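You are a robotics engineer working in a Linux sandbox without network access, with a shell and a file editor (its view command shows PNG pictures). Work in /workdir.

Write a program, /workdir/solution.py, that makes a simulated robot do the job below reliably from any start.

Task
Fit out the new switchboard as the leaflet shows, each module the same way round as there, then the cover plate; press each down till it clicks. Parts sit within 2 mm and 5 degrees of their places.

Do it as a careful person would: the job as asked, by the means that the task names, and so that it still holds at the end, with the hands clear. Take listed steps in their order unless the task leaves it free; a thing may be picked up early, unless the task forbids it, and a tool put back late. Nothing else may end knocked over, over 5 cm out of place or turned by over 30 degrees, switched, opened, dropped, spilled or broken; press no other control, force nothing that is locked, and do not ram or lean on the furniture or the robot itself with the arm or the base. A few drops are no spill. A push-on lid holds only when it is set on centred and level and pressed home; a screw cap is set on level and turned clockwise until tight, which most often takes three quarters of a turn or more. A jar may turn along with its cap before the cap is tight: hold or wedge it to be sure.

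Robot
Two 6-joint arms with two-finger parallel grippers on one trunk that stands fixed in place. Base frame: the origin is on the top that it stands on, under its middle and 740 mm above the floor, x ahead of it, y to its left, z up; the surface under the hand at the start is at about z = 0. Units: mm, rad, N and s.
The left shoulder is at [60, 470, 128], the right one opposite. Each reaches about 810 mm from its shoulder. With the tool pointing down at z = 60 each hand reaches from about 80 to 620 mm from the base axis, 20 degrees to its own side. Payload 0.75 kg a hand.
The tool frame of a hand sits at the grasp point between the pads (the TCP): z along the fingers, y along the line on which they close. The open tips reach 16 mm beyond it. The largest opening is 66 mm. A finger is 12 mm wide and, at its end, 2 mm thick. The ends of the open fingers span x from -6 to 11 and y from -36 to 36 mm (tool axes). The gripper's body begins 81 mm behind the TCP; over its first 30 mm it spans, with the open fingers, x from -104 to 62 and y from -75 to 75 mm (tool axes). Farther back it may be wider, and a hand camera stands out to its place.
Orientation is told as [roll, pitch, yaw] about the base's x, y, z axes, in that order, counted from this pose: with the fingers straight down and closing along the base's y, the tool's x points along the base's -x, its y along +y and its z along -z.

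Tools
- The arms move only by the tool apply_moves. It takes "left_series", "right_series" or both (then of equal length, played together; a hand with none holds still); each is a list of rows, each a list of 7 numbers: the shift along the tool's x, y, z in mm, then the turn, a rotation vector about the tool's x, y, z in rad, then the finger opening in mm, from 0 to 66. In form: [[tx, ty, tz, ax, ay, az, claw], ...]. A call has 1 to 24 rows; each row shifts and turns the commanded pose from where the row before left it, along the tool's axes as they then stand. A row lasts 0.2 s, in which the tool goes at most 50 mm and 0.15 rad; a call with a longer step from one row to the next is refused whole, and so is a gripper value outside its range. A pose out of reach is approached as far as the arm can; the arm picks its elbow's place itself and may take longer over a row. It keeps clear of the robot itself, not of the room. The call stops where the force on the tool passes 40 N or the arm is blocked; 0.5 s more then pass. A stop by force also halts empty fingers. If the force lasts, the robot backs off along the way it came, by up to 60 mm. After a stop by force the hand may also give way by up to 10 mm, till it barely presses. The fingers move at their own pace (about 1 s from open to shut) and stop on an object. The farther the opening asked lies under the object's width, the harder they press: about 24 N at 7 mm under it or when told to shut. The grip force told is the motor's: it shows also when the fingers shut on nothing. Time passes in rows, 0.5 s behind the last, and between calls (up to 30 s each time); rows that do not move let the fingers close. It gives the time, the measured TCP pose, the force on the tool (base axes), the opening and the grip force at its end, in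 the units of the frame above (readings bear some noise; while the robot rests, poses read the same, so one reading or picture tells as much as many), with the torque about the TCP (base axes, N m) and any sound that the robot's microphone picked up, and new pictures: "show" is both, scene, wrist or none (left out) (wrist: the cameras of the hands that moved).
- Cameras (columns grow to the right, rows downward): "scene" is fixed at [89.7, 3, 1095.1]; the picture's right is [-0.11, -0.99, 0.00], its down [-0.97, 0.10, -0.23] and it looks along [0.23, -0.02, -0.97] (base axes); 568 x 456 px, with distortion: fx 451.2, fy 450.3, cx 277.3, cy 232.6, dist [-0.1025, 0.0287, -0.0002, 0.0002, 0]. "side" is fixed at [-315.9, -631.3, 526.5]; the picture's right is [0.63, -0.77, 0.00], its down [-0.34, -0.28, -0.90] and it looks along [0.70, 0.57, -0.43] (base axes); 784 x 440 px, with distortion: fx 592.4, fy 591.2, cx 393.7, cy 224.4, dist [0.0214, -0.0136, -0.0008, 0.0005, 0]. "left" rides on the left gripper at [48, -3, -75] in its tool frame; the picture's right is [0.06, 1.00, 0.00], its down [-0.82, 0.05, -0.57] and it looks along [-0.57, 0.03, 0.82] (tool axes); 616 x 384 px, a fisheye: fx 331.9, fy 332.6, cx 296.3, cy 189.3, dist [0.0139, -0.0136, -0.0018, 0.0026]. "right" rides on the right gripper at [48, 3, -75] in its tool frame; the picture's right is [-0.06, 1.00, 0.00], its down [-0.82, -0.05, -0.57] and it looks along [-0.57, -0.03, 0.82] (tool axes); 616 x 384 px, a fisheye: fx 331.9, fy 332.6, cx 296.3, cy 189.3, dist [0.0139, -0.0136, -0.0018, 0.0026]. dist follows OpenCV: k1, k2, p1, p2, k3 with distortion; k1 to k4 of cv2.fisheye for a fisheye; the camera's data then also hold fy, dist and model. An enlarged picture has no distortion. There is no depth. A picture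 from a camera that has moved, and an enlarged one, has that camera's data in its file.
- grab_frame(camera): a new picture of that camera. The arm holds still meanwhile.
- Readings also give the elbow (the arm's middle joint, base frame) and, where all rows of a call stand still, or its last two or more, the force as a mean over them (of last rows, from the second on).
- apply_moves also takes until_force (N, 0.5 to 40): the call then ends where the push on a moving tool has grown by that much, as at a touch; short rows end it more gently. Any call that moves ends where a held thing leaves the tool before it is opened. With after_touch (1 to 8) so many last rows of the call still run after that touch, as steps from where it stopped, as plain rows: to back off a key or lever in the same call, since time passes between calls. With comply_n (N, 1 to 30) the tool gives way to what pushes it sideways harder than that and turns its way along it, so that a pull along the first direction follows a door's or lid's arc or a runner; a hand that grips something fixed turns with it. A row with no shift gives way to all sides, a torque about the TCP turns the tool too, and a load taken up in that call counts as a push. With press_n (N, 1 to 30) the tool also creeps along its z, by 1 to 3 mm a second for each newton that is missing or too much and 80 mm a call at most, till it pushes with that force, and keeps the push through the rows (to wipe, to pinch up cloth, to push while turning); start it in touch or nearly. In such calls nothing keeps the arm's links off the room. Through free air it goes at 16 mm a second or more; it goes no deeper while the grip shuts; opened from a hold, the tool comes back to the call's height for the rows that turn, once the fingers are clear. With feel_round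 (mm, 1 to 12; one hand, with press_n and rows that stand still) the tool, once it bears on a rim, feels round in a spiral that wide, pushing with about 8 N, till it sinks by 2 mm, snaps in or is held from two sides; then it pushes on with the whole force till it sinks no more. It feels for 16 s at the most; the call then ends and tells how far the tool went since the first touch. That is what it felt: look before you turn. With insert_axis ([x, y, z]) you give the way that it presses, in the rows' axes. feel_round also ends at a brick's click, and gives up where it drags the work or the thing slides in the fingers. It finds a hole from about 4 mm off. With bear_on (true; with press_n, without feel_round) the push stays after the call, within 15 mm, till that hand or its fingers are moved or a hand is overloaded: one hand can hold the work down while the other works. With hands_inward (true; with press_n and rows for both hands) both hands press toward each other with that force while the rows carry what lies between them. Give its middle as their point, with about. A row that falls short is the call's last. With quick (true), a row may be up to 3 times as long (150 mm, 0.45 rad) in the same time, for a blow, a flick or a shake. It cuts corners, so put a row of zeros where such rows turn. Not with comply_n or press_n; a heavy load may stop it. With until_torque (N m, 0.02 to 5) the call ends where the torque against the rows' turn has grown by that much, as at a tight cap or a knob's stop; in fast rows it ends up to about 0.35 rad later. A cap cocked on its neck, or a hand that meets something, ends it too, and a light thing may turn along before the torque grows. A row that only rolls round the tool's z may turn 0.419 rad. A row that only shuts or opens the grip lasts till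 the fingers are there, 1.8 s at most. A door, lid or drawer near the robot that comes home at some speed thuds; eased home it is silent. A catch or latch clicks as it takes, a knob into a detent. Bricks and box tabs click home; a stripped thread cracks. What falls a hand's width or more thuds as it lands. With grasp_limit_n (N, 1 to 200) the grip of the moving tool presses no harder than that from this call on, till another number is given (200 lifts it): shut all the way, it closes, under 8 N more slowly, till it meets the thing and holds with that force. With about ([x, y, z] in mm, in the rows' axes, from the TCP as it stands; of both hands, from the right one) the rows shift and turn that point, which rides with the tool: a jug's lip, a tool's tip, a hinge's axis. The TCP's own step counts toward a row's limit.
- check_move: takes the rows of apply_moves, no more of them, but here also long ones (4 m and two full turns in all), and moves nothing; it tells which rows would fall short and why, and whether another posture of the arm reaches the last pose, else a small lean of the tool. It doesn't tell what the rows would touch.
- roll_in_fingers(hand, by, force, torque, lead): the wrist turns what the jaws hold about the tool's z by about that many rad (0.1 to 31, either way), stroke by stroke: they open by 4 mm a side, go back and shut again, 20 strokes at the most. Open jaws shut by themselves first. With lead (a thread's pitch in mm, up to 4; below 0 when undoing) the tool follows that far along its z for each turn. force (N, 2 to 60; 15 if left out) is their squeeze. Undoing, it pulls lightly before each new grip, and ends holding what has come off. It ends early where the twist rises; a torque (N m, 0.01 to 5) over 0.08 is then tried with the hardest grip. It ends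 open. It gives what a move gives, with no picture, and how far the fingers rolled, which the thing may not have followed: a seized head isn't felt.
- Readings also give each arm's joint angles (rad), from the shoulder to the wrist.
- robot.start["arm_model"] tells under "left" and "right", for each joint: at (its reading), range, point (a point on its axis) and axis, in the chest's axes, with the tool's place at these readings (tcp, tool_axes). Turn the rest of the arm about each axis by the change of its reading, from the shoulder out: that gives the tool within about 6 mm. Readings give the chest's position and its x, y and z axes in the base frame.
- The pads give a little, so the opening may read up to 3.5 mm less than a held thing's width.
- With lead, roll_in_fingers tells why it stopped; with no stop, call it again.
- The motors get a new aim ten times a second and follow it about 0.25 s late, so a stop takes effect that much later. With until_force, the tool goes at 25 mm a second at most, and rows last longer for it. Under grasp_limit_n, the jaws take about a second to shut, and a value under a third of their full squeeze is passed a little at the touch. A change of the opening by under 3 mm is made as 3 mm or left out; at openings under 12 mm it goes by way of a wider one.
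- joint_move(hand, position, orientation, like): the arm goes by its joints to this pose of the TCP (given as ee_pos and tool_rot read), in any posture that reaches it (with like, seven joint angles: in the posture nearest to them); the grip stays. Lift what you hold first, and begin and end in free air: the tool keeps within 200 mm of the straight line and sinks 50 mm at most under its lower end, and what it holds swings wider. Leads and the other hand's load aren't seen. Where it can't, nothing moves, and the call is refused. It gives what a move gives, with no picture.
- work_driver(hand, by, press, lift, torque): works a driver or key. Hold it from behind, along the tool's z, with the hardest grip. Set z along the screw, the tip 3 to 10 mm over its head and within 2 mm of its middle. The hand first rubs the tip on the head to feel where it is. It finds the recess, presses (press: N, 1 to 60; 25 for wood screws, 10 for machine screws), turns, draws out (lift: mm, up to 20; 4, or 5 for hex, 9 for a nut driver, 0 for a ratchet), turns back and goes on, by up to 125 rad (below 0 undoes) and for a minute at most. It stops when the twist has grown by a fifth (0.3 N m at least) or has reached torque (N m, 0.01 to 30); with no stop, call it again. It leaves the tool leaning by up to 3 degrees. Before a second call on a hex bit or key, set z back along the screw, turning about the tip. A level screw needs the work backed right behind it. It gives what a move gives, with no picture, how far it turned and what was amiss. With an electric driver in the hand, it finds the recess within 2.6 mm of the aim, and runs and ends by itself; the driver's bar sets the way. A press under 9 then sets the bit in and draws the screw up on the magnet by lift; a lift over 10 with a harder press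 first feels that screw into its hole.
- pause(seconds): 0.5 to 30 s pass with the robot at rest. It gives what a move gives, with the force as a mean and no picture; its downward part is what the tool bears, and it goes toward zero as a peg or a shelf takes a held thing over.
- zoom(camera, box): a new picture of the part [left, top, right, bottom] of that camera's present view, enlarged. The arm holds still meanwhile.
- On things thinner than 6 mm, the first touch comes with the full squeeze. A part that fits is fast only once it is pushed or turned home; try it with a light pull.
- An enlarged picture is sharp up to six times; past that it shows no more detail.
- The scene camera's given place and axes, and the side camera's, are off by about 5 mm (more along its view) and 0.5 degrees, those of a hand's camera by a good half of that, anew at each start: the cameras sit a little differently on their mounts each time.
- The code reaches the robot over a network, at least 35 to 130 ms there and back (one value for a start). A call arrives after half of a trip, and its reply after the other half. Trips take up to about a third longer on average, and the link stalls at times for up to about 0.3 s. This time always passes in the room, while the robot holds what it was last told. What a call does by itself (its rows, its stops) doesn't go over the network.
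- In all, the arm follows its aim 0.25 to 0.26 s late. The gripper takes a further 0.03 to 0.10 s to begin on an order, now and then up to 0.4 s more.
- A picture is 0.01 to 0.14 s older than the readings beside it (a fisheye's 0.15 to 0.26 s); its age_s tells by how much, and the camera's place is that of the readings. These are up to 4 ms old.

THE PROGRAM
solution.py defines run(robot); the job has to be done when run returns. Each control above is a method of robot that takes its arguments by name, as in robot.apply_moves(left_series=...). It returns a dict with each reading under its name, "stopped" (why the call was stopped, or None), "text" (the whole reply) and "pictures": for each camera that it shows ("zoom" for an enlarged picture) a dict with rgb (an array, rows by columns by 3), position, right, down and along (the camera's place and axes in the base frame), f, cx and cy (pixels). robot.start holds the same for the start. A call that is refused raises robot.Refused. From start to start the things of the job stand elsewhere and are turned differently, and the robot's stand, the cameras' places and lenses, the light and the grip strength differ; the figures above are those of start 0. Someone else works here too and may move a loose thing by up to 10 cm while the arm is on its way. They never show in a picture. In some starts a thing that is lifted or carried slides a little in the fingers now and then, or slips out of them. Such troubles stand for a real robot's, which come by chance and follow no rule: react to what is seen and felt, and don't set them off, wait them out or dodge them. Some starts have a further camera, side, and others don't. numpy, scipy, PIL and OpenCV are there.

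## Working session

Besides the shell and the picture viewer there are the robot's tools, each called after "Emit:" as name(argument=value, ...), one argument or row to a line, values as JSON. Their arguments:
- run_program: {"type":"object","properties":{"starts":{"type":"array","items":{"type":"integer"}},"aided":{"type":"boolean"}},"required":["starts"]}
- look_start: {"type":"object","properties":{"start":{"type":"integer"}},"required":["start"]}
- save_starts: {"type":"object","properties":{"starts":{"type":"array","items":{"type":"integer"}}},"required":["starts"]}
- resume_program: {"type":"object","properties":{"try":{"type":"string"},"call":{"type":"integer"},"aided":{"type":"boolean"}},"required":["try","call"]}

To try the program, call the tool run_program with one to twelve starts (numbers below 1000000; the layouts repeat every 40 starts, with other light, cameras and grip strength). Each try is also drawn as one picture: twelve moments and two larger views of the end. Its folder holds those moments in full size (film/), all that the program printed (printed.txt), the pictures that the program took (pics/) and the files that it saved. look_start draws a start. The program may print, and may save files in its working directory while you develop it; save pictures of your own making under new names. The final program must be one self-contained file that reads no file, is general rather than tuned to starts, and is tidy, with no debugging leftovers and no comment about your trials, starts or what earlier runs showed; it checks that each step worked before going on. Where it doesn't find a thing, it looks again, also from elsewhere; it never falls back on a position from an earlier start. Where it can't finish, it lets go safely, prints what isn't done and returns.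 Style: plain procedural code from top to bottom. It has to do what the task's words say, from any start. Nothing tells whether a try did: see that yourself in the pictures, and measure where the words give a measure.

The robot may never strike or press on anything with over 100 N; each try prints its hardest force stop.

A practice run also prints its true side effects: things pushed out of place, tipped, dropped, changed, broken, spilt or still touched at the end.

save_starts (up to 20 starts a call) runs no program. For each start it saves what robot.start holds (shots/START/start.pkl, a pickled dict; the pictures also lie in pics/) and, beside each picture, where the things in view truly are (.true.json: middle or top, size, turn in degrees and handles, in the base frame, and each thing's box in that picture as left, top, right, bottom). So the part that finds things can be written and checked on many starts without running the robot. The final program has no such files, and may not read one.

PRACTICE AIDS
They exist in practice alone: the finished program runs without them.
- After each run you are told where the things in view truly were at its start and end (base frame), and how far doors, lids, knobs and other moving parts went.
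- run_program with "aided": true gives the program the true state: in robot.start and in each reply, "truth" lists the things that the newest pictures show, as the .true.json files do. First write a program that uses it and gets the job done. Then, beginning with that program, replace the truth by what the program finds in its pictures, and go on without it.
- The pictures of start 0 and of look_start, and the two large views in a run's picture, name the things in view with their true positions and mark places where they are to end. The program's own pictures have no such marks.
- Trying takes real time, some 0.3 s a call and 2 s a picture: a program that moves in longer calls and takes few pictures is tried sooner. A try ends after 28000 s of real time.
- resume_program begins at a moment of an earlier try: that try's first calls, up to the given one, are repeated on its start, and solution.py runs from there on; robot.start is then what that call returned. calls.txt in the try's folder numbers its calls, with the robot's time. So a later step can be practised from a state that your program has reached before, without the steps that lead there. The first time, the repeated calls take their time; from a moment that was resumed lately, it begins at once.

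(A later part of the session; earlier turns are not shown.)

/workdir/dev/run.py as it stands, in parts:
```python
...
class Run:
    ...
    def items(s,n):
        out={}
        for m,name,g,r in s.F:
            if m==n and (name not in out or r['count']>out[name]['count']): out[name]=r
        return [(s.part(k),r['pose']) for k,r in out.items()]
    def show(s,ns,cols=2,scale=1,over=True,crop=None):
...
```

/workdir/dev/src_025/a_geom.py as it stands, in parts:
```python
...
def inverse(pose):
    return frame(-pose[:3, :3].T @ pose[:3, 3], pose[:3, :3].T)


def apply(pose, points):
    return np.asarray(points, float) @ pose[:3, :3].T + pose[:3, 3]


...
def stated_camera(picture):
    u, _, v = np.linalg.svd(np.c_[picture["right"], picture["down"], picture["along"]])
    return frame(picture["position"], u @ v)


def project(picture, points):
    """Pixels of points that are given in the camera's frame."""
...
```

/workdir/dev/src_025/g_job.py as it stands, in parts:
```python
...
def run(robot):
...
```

View /workdir/v/a.png

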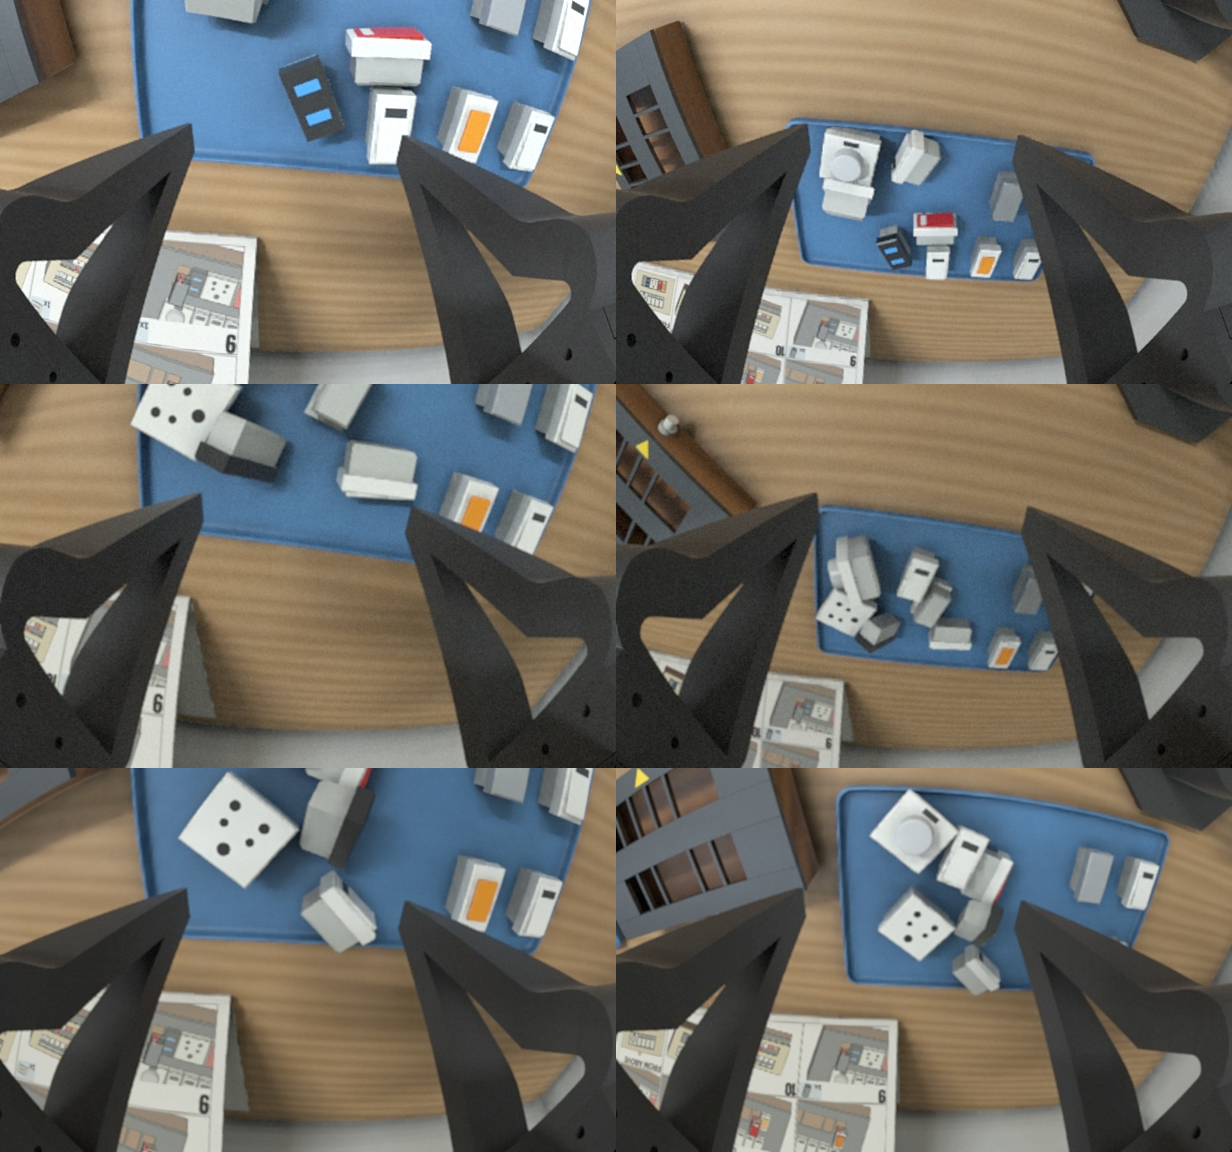

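```bash
cd /workdir && python3 -W ignore -c "
exec(open('/workdir/dev/run.py').read()); R=Run('025_start59'); R.show([432,437,441,444],2,1,False)"
```

```text
(no output)
```

View /workdir/v/a.png

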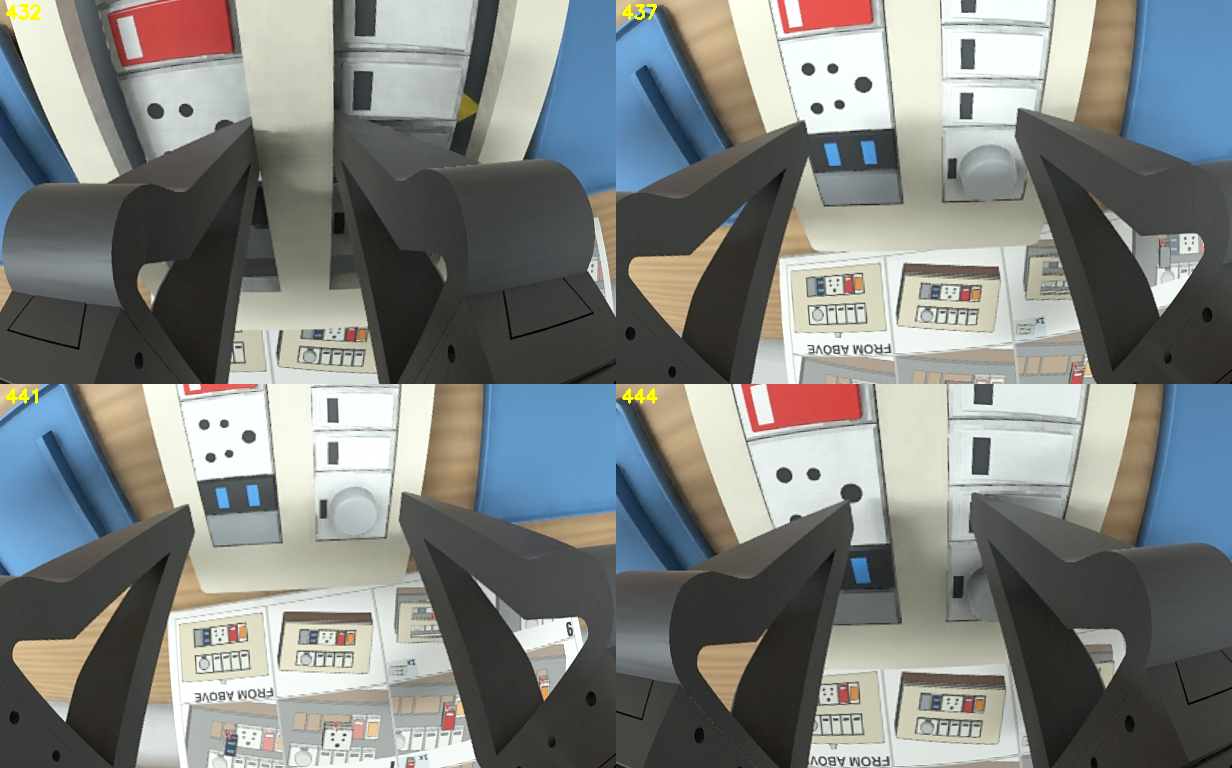

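```bash
cd /workdir && head -8 runs/025_start58/replies.txt | cut -c1-700; ls runs/025_start58 runs/025_start58/film | head -40; head -5 runs/025_start58/calls.txt | cut -c1-600; python3 - <<'E'
import pickle,numpy as np
for s in (18,):
    d=pickle.load(open(f'shots/{s}/start.pkl','rb'))
    print({k:v for k,v in d.items() if k.startswith('right') or k.startswith('left')})
E
grep -l "passed its limit" runs/*/replies.txt
```

```text
#1 t=1.5 w=0.0+1.5 apply_moves left rows=4 claw=66 p=[240.4, 439.3, 202.0] rot=[0.002, -0.002, 0.002] F=[4.3, -1.3, 3.8] gap=66.0 grip=0.0 q=[0.171, -0.588, 0.0, 2.189, -0.002, 1.539, 0.171]
#2 t=3.3 w=0.1+1.8 apply_moves right rows=12 claw=66 p=[344.0, -357.6, 292.3] rot=[0.005, -0.086, -0.231] F=[-3.9, -2.6, 5.6] gap=66.0 grip=0.0 q=[0.407, -0.206, 0.0, 1.585, -0.047, 1.691, 0.628] | stopped in row 6 (right hand): the force on the tool passed its limit at 43 N (the readings are from after the stop); the commanded pose is now the measured one
#3 t=4.4 w=0.0+1.1 pause 
#4 t=None w=0.0+2.2 grab_frame right
#5 t=9.9 w=0.2+5.5 apply_moves right rows=23 claw=66 p=[298.6, -30.0, 184.7] rot=[0.009, 0.0, 2.798] F=[-5.9, -12.1, -5.1] gap=66.0 grip=0.0 q=[1.075, 0.532, 0.0, 0.944, -0.003, 1.674, -1.724]
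#6 t=11.0 w=0.0+1.9 pause 
#7 t=None w=0.0+2.3 grab_frame right
#8 t=15.7 w=0.2+4.9 apply_moves right rows=19 claw=66 p=[235.1, 44.2, 164.5] rot=[-0.007, 0.004, 0.204] F=[-5.4, -17.1, -6.4] gap=66.0 grip=0.0 q=[1.243, 0.766, 0.0, 0.599, 0.0, 1.784, 1.038]
runs/025_start58:
calls.txt
film
film.png
fits.pkl
pics
printed.txt
replies.txt
solution.py
trace.txt

runs/025_start58/film:
00_0s.png
01_40s.png
02_63s.png
03_99s.png
04_124s.png
05_176s.png
06_219s.png
07_302s.png
08_375s.png
09_517s.png
10_607s.png
11_696s.png
1 1.5 s apply_moves
2 3.3 s apply_moves
3 4.4 s pause
4 4.5 s grab_frame
5 9.9 s apply_moves
{'left_ee_pos': [291.4, 416.7, 323.3], 'left_tool_rot': [0.003, 0.011, -0.002], 'left_wrist_force': [0.2, 0.1, 0.2], 'left_torque': [0.01, -0.01, -0.02], 'left_finger_gap': 65.9, 'left_gripper_force': 0.0, 'left_joint angles': [0.227, -0.346, 0.0, 1.602, -0.002, 1.897, 0.225], 'left_elbow': [15.9, 480.0, 430.1], 'right_ee_pos': [300.9, -470.5, 318.7], 'right_tool_rot': [0.0, 0.012, 0.0], 'right_wrist_force': [-0.6, -0.9, 0.9], 'right_torque': [0.03, 0.01, -0.04], 'right_finger_gap': 65.9, 'right_gripper_force': 0.1, 'right_joint angles': [-0.002, -0.339, 0.0, 1.613, 0.0, 1.881, -0.003], 'right_elbow': [16.1, -470.1, 431.0]}
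runs/014_start6/replies.txt
runs/025_start58/replies.txt
```

```bash
cd /workdir && ls runs/025_start58/pics | head -8; python3 - <<'E'
from PIL import Image
import glob
fs=sorted(glob.glob('/workdir/runs/025_start58/pics/000_*.png'))+sorted(glob.glob('/workdir/runs/025_start58/film/*.png'))[:1]
print(fs)
ims=[Image.open(f).convert('RGB') for f in fs]
W=800;H=460
o=Image.new('RGB',(W*2,H*((len(ims)+1)//2)))
for i,m in enumerate(ims):
    m.thumbnail((W,H)); o.paste(m,((i%2)*W,(i//2)*H))
o.save('/workdir/v/a.png')
E
```

```text
000_left.json
000_left.png
000_right.json
000_right.png
000_scene.json
000_scene.png
000_side.json
000_side.png
['/workdir/runs/025_start58/pics/000_left.png', '/workdir/runs/025_start58/pics/000_right.png', '/workdir/runs/025_start58/pics/000_scene.png', '/workdir/runs/025_start58/pics/000_side.png', '/workdir/runs/025_start58/film/00_0s.png']
```

View /workdir/v/a.png

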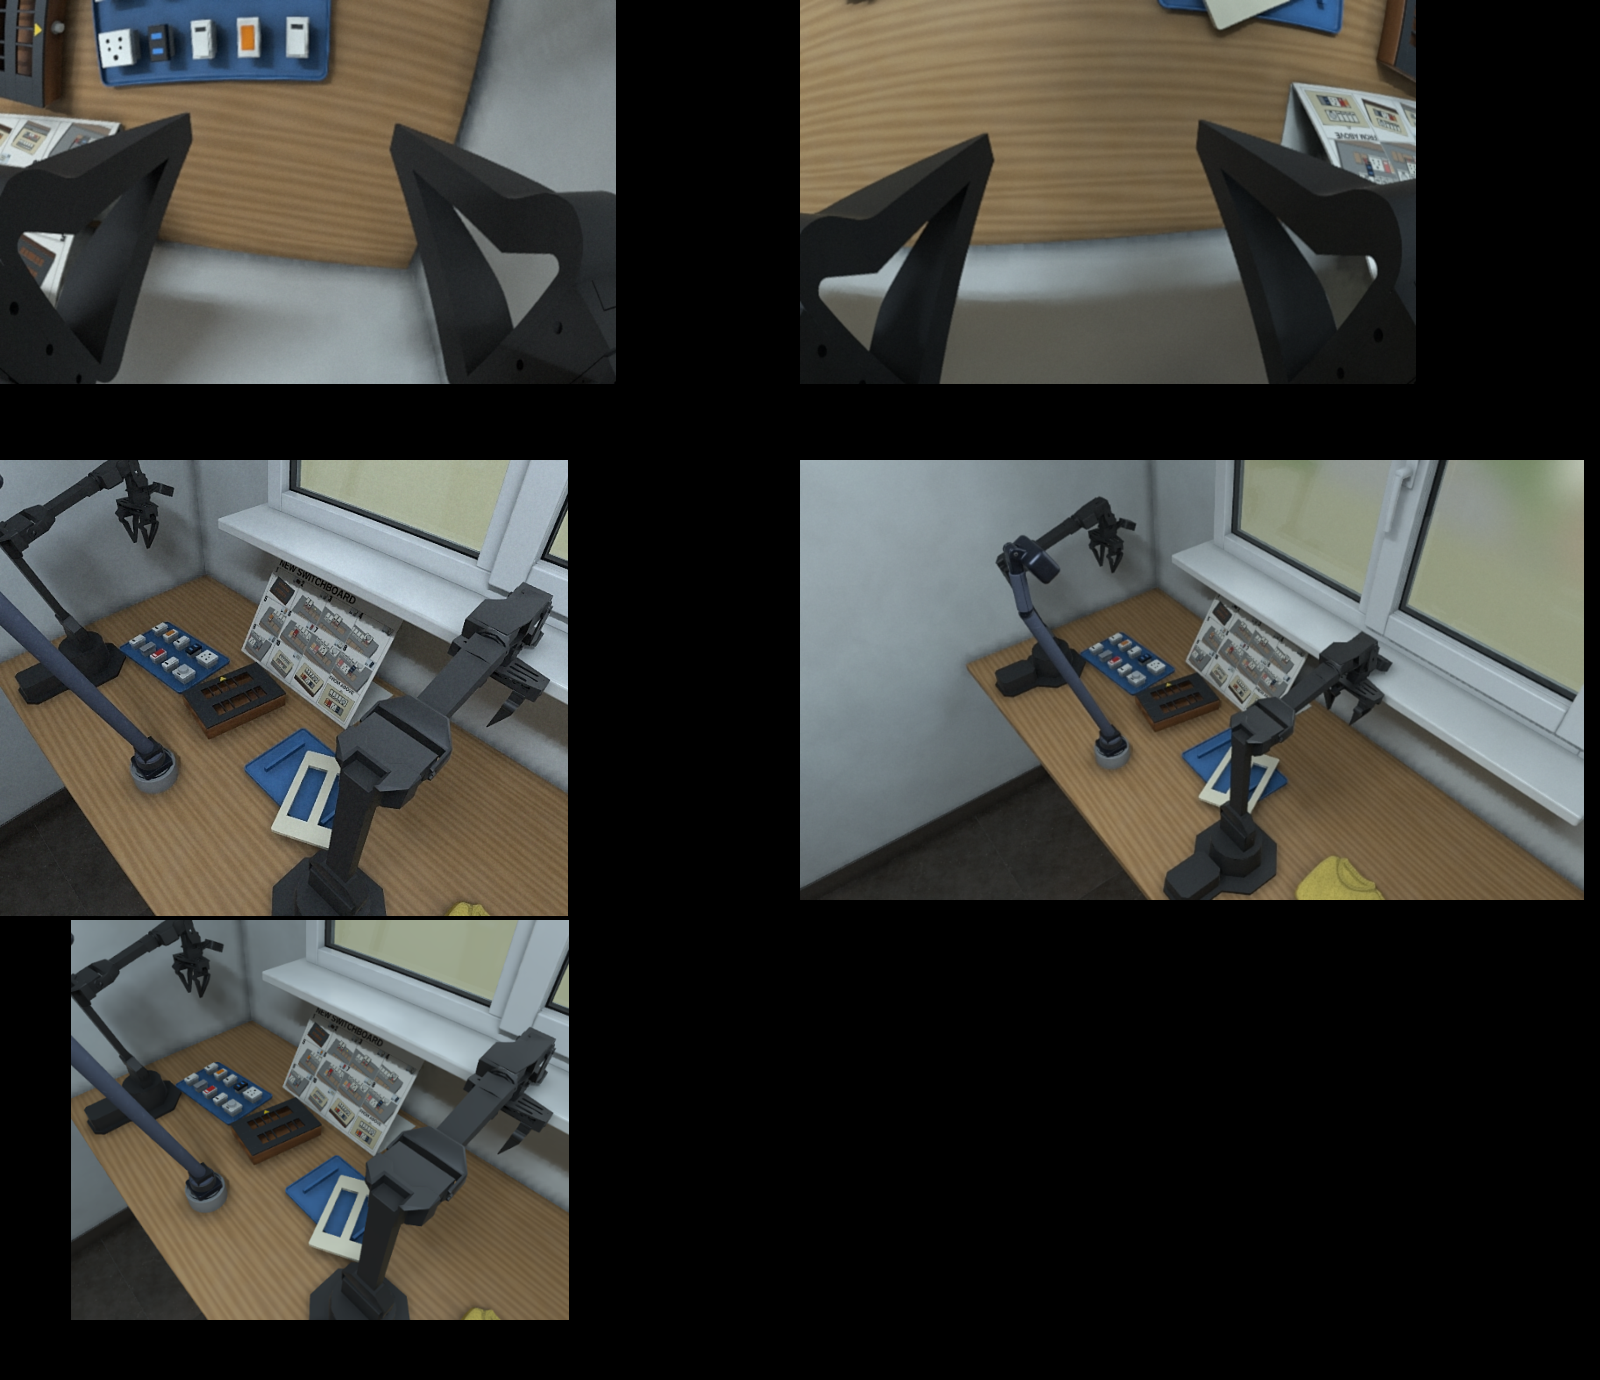

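```bash
cd /workdir && cat runs/025_start58/pics/000_side.json | head -c 900; echo; cat runs/025_start58/pics/000_scene.json | head -c 900; echo; cat runs/025_start58/pics/000_right.json | head -c 600; echo; python3 - <<'E'
from PIL import Image
a=Image.open('/workdir/runs/025_start58/pics/000_scene.png').convert('RGB').crop((200,0,568,300)).resize((1104,900),Image.LANCZOS)
b=Image.open('/workdir/runs/025_start58/pics/000_side.png').convert('RGB').crop((350,60,650,360)).resize((900,900),Image.LANCZOS)
o=Image.new('RGB',(2004,900)); o.paste(a,(0,0)); o.paste(b,(1104,0)); o.save('/workdir/v/a.png')
E
```

```text
{"position": [-533.5, -1064.9, 1289.2], "right": [0.7847, -0.6199, 0.0], "down": [-0.4058, -0.5137, -0.756], "along": [0.4686, 0.5932, -0.6546], "f": 592.4, "cx": 393.7, "cy": 224.4, "fy": 591.2, "dist": [0.0214, -0.0136, -0.0008, 0.0005, 0], "model": "radial", "age_s": 0.029}
{"position": [-199.5, -596.7, 807.8], "right": [0.7259, -0.6878, 0.0], "down": [-0.4697, -0.4958, -0.7304], "along": [0.5024, 0.5302, -0.683], "f": 433.6, "cx": 277.3, "cy": 232.6, "fy": 432.7, "dist": [-0.1025, 0.0287, -0.0002, 0.0002, 0], "model": "radial", "age_s": 0.034}
{"position": [339.4, -469.7, 384.2], "right": [0.0493, 0.9988, -0.0052], "down": [0.85, -0.0393, 0.5253], "along": [0.5244, -0.0303, -0.8509], "f": 331.9, "cx": 296.3, "cy": 189.3, "fy": 332.6, "dist": [0.0139, -0.0136, -0.0018, 0.0026], "model": "fisheye", "age_s": 0.23}
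```

View /workdir/v/a.png

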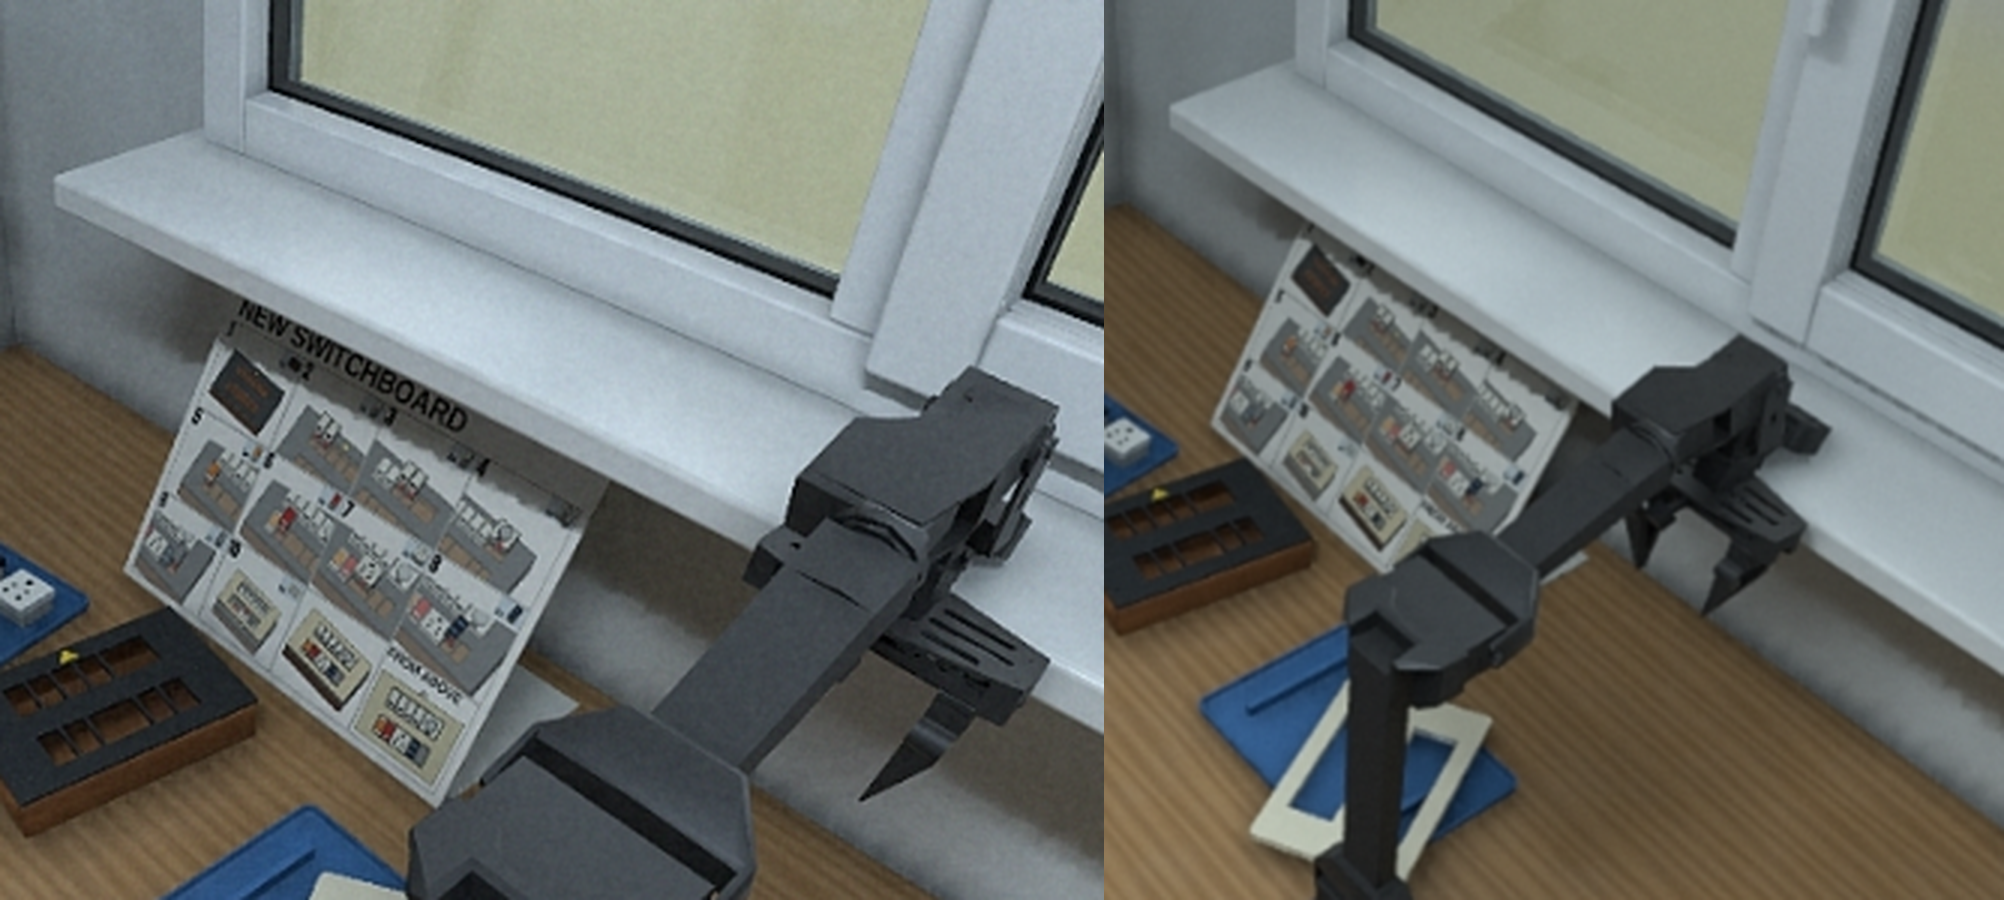

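```bash
cd /workdir && cat > dev/tri.py <<'E'
import json,numpy as np
exec(open('/workdir/src/a_geom.py').read())
def tri(obs):
    def res(p):
        out=[]
        for f,px in obs:
            c=json.load(open(f)); out+=list(project(c,apply(inverse(stated_camera(c)),p))-px)
        return out
    r=least_squares(res,np.array([500.,300,200])); return r.x.round(0),np.round(r.fun,1)
E
python3 - <<'E'
exec(open('/workdir/dev/tri.py').read())
d='/workdir/runs/025_start58/pics/000_'
print('sill top',tri([(d+'scene.json',(218.3,59.3)),(d+'side.json',(372.3,94.3))]))
print('sill bottom',tri([(d+'scene.json',(218.6,68.5)),(d+'side.json',(372.3,102.3))]))
print('leaflet foot',tri([(d+'scene.json',(200+125/3,570/3)),(d+'side.json',(350+107/3,60+428/3))]))
print('wall corner',tri([(d+'scene.json',(200+15/3,343/3)),(d+'side.json',(350+22/3,60+203/3))]))
print('finger tip',tri([(d+'scene.json',(200+861/3,800/3)),(d+'side.json',(350+(1703-1104)/3,60+612/3))]))
E
grep -n "passed its limit" runs/014_start6/replies.txt | cut -c1-300
for d in runs/02[0125]_start*; do sed -n 2p $d/replies.txt | cut -c1-130; done | head -5
python3 - <<'E'
import pickle,numpy as np,glob,json
for s in range(40):
    d=pickle.load(open(f'/workdir/shots/{s}/start.pkl','rb'))
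    print(s,d['left_ee_pos'],d['right_ee_pos'], end='   ' if s%2==0 else '\n')
E
```

```text
sill top (array([405., 239., 418.]), array([ 1.9, -0.1, -2.4,  0. ]))
sill bottom (array([388., 217., 406.]), array([ 2. , -0.1, -2.5,  0. ]))
leaflet foot (array([304.,  49., 178.]), array([ 2.5,  1.7, -3. , -2.3]))
wall corner (array([503., 472., 150.]), array([ 1.8, -0.5, -2.1,  0.4]))
finger tip (array([ 415., -485.,  255.]), array([ 0.1, -0.3, -0.1,  0.4]))
240:#240 t=249.9 apply_moves left rows=1 claw=0 p=[350.9, -66.9, 65.4] rot=[0.034, -0.427, -1.651] F=[2.1, -2.3, 2.6] gap=42.8 grip=32.9 q=[1.002, 0.737, 0.0, 1.047, 0.267, 1.005, -0.745] | stopped in row 1 (left hand): the force on the tool passed its limit at 40 N (the readings are from after the 
#2 t=2.9 w=0.1+2.1 apply_moves right rows=3 claw=66 p=[200.7, -29.3, 188.8] rot=[-0.005, -0.002, 0.003] F=[4.4, 13.0, 3.7] gap=66.
#2 t=4.0 w=0.1+3.3 apply_moves right rows=11 claw=66 p=[198.8, -33.4, 180.9] rot=[-0.021, 0.0, 0.004] F=[-3.1, -10.1, -4.4] gap=65
#2 t=4.2 w=0.1+3.9 apply_moves right rows=11 claw=66 p=[198.6, -31.0, 182.8] rot=[-0.021, -0.005, 0.003] F=[-3.7, -8.9, -3.2] gap=
#2 t=4.3 w=0.1+3.8 apply_moves right rows=11 claw=66 p=[198.1, -32.8, 180.7] rot=[-0.021, 0.002, 0.005] F=[-3.0, -9.6, -4.1] gap=6
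#2 t=3.1 w=0.1+1.8 apply_moves right rows=4 claw=66 p=[198.7, -29.4, 186.1] rot=[-0.007, 0.0, 0.007] F=[4.9, 13.9, 2.6] gap=66.0 g
0 [338.0, 379.6, 300.3] [395.0, -469.4, 203.4]   1 [314.0, 276.4, 269.0] [395.7, -470.2, 203.7]
2 [299.4, 292.3, 303.0] [395.4, -469.5, 203.2]   3 [336.6, 319.3, 252.1] [289.2, -8.1, 225.3]
4 [317.0, 376.4, 264.4] [288.6, -11.7, 225.4]   5 [393.8, 330.4, 227.7] [289.1, -6.4, 225.1]
6 [385.6, 423.1, 269.2] [395.5, -471.0, 203.5]   7 [339.0, 307.9, 268.6] [395.6, -469.8, 203.6]
8 [308.6, 357.9, 248.5] [288.4, -20.3, 224.4]   9 [296.2, 295.3, 344.3] [395.5, -469.0, 203.7]
10 [404.5, 374.5, 248.6] [289.7, -2.5, 225.7]   11 [327.6, 449.2, 275.0] [395.3, -471.0, 203.0]
12 [291.0, 300.9, 336.1] [300.7, -470.3, 325.3]   13 [343.8, 470.7, 325.7] [395.5, -469.5, 203.3]
14 [299.4, 433.2, 280.4] [300.6, -469.9, 325.0]   15 [313.0, 372.9, 305.1] [395.3, -470.4, 203.5]
16 [317.9, 272.5, 299.7] [395.3, -471.0, 203.1]   17 [299.8, 402.8, 266.5] [288.3, -13.0, 225.5]
18 [291.4, 416.7, 323.3] [300.9, -470.5, 318.7]   19 [356.3, 443.9, 271.4] [395.7, -469.1, 203.6]
20 [293.9, 298.3, 327.5] [288.9, -3.7, 225.7]   21 [340.6, 292.6, 264.5] [350.4, -44.8, 225.7]
22 [402.7, 407.0, 248.1] [395.2, -469.3, 203.1]   23 [354.0, 438.5, 328.8] [395.7, -469.3, 203.5]
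24 [318.2, 388.1, 263.5] [395.4, -468.8, 203.5]   25 [325.2, 477.8, 275.2] [300.7, -469.8, 325.3]
26 [268.4, 321.6, 349.4] [395.5, -469.4, 203.6]   27 [367.0, 334.8, 255.1] [350.3, -45.0, 225.3]
28 [331.2, 492.5, 351.1] [395.5, -470.6, 203.5]   29 [288.1, 387.2, 262.2] [288.6, -3.2, 225.8]
30 [395.6, 362.9, 256.1] [395.2, -469.9, 203.3]   31 [305.4, 320.5, 309.0] [288.0, -16.5, 226.1]
32 [282.8, 307.6, 332.3] [395.4, -470.6, 203.6]   33 [387.1, 338.1, 262.2] [287.1, -23.4, 226.0]
34 [280.2, 310.5, 341.4] [288.4, -9.7, 225.6]   35 [275.1, 316.0, 330.4] [287.9, -16.9, 226.1]
36 [439.0, 392.2, 227.6] [287.8, -24.1, 225.8]   37 [366.4, 396.3, 295.3] [300.8, -470.0, 325.3]
38 [289.7, 302.5, 323.6] [288.7, -8.3, 225.4]   39 [281.1, 378.3, 268.6] [300.5, -469.8, 325.4]
```

```bash
cd /workdir && python3 - <<'E'
from PIL import Image
import json,glob
for s in (12,14,18,25,37,39,0):
    print(s,[(f.split('_')[-1][:-5],json.load(open(f))['position']) for f in sorted(glob.glob(f'shots/{s}/pics/000_s*.json')) if 'true' not in f])
a=Image.open('start0/pics/000_scene.png').convert('RGB'); b=Image.open('start0/pics/000_side.png').convert('RGB')
a=Image.open('shots/0/pics/000_scene.png').convert('RGB'); b=Image.open('shots/0/pics/000_side.png').convert('RGB')
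o=Image.new('RGB',(568+784,456)); o.paste(a,(0,0)); o.paste(b,(568,0)); o=o.resize((int(1352*1.4),int(456*1.4)),Image.LANCZOS); o.save('v/a.png')
E
```

```text
12 [('scene', [-434.2, -843.0, 1004.5]), ('side', [-860.5, -1411.2, 1557.0])]
14 [('scene', [-453.0, -823.0, 1027.7]), ('side', [-906.3, -1361.3, 1588.7])]
18 [('scene', [-473.3, -1123.4, 1254.8]), ('side', [-83.5, -496.5, 937.5])]
25 [('scene', [-132.5, -481.4, 928.8]), ('side', [-408.9, -866.1, 1510.3])]
37 [('scene', [-260.9, -497.7, 861.6]), ('side', [-619.4, -891.0, 1390.0])]
39 [('scene', [-405.6, -641.4, 1177.5]), ('side', [192.0, -627.5, 912.1])]
0 [('scene', [89.7, 3.0, 1095.1]), ('side', [-315.9, -631.3, 526.5])]
```

View /workdir/v/a.png

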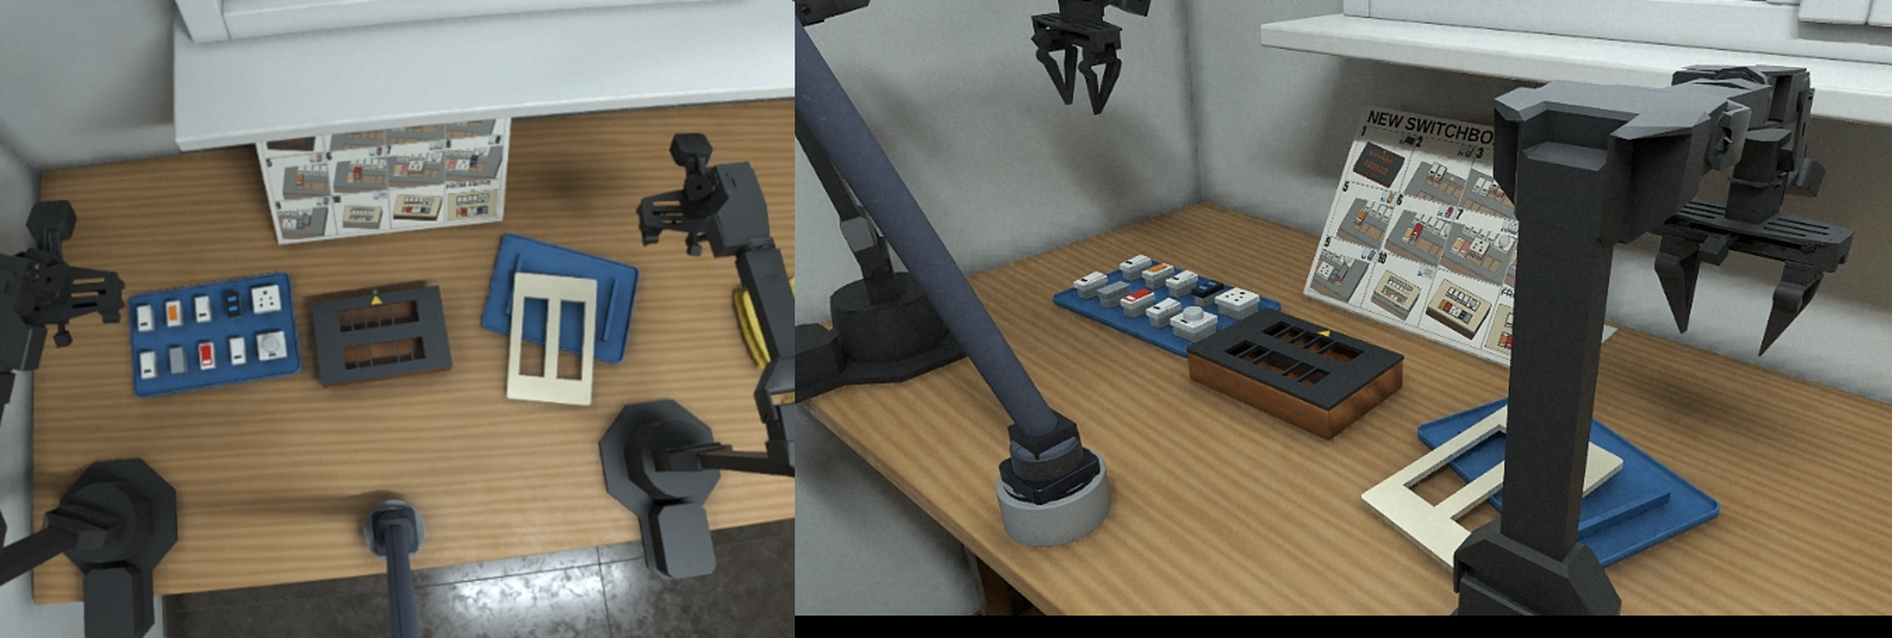

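Emit:
save_starts(
  starts=[58],
)

```text
shots/58: start.pkl, pics/000_scene.true.json, pics/000_right.true.json, pics/000_left.true.json, pics/000_side.true.json
```

```bash
cd /workdir && python3 - <<'E'
exec(open('/workdir/dev/tri.py').read())
d='/workdir/shots/0/pics/000_'
print('sill top',tri([(d+'scene.json',(176/1.4,138/1.4)),(d+'side.json',(1261/1.4-568,24/1.4))]))
print('sill bottom',tri([(d+'scene.json',(180/1.4,150/1.4)),(d+'side.json',(1262/1.4-568,45/1.4))]))
print('wall corner',tri([(d+'scene.json',(41/1.4,170/1.4)),(d+'side.json',(1200/1.4-568,203/1.4))]))
print('leaflet foot',tri([(d+'scene.json',(278/1.4,244/1.4)),(d+'side.json',(1303/1.4-568,295/1.4))]))
print('hand back',tri([(d+'scene.json',(690/1.4,137/1.4)),(d+'side.json',(1812/1.4-568,180/1.4))]))
import pickle
s=pickle.load(open('/workdir/shots/58/start.pkl','rb'))
print({k:v for k,v in s.items() if k.startswith('right') or k.startswith('left')})
E
cat shots/58/pics/000_right.json | head -c 300; cat shots/18/pics/000_right.json | head -c 300
```

```text
sill top (array([535., 224., 388.]), array([ 1.3, -1.8, -2.3,  0.6]))
sill bottom (array([535., 227., 360.]), array([ 1.8, -2.5, -3.2,  0.9]))
wall corner (array([741., 622.,  -2.]), array([ 0.3, -0.5, -0.6,  0.1]))
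leaflet foot (array([534., 157.,  -1.]), array([ 1.4, -2. , -2. ,  0.5]))
hand back (array([ 517., -489.,  305.]), array([ 4.8, -3.4, -3. ,  1.8]))
{'left_ee_pos': [308.7, 473.0, 311.9], 'left_tool_rot': [0.002, 0.01, -0.002], 'left_wrist_force': [0.7, 0.1, 0.3], 'left_torque': [-0.02, -0.05, -0.02], 'left_finger_gap': 66.0, 'left_gripper_force': 0.1, 'left_joint angles': [-0.01, -0.321, 0.0, 1.621, -0.002, 1.854, -0.012], 'left_elbow': [22.1, 470.0, 431.9], 'right_ee_pos': [383.4, -471.0, 305.8], 'right_tool_rot': [-0.002, 0.061, 0.01], 'right_wrist_force': [0.4, 0.8, 1.6], 'right_torque': [0.04, 0.1, 0.01], 'right_finger_gap': 66.0, 'right_gripper_force': 0.0, 'right_joint angles': [-0.002, -0.049, 0.0, 1.368, -0.003, 1.883, -0.014], 'right_elbow': [105.0, -469.8, 431.0]}
{"position": [339.4, -469.7, 384.2], "right": [0.0493, 0.9988, -0.0052], "down": [0.85, -0.0393, 0.5253], "along": [0.5244, -0.0303, -0.8509], "f": 331.9, "cx": 296.3, "cy": 189.3, "fy": 332.6, "dist": [0.0139, -0.0136, -0.0018, 0.0026], "model": "fisheye", "age_s": 0.23}{"position": [254.6, -466.8, 394.9], "right": [0.06, 0.9982, -0.0019], "down": [0.8237, -0.0484, 0.5649], "along": [0.5638, -0.0354, -0.8251], "f": 331.9, "cx": 296.3, "cy": 189.3, "fy": 332.6, "dist": [0.0139, -0.0136, -0.0018, 0.0026], "model": "fisheye", "age_s": 0.235}
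```

```bash
cd /workdir && grep -v "   find\|   fit" runs/025_start58/trace.txt | grep -n "put_back\|False\|None" | cut -c1-170; echo; grep -v "   find\|   fit" runs/025_start61/trace.txt | grep -n "put_back\|False\|None" | cut -c1-170; sed -n 18p runs/025_start61/replies.txt | cut -c1-500
```

```text
7:#29 plan direct 0.0 None
9:#32 plan direct 0.0 None
30:#67 plan direct 0.0 None
32:#71 plan direct 0.0 None
62:#129 plan direct 0.0 None
64:#133 plan direct 0.0 None
82:#179 plan direct 0.0 None
84:#182 plan direct 0.0 None
101:#216 plan direct 0.0 None
103:#219 plan direct 0.0 None
120:#247 plan direct 0.2 None
122:#251 plan direct 0.2 None
141:#286 plan direct 0.0 None
143:#290 plan direct 0.0 None
160:#318 plan direct 0.0 None
162:#322 plan direct 0.0 None
178:#353 plan direct 0.0 None
180:#357 plan direct 0.0 None
199:#391 plan direct 2.5 None
201:#395 plan direct 2.2 None
222:#448 carry_cover right False F=-7.1
223:#455 put_back right None F=-4.4
226:#473 observe False held [-1.6 -0.  -3.9 -0.1 -7.6 -0.1] at [-18.1  -8.2  71.2  -0.4  -0.4  -0.7]
227:#473 line_up right False F=-4.6
228:#503 seek_box right False F=-4.3
229:#503 carry_cover right False F=-4.3
230:#510 put_back right None F=-3.9
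232:#523 carry_cover right False F=-6.0
233:#530 put_back right None F=-5.3

7:#26 plan direct 3.9 None
9:#29 plan direct 3.8 None
25:#63 plan direct 1.4 None
27:#67 plan direct 1.4 None
46:#101 plan direct 0.9 None
48:#105 plan direct 0.9 None
65:#132 plan direct 1.2 None
67:#136 plan direct 1.1 None
84:#165 plan direct 0.1 None
86:#169 plan direct 0.1 None
114:#228 plan direct 0.6 None
116:#231 plan direct 0.6 None
148:#289 plan direct 0.6 None
150:#292 plan direct 0.6 None
174:#331 plan direct 2.4 None
176:#334 plan direct 2.3 None
196:#368 plan direct 1.3 None
198:#372 plan direct 1.2 None
215:#401 plan direct 0.4 None
217:#408 plan direct 0.4 None
218:#412 grasp left blank False gap 60.3 lean 7 held None
219:#412 plan direct 0.4 None
220:#416 confirm_module left None F=1.3
221:#416 plan direct 0.4 None
222:#419 confirm_module left None F=3.5
223:#426 plan direct 0.4 None
225:#429 plan direct 0.4 None
#18 t=24.3 w=0.1+3.4 apply_moves left rows=12 claw=66 p=[365.1, 6.0, 170.4] rot=[-0.003, -0.004, -1.735] F=[-2.2, 2.5, 1.1] gap=65.9 grip=0.0 q=[0.988, 0.953, 0.0, 0.218, 0.003, 1.972, -0.747] | left hand out of reach, approached as far as the arm can: row 12 (row 12: the arm is stretched; short by 3.0 mm and 0.07 rad)
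```

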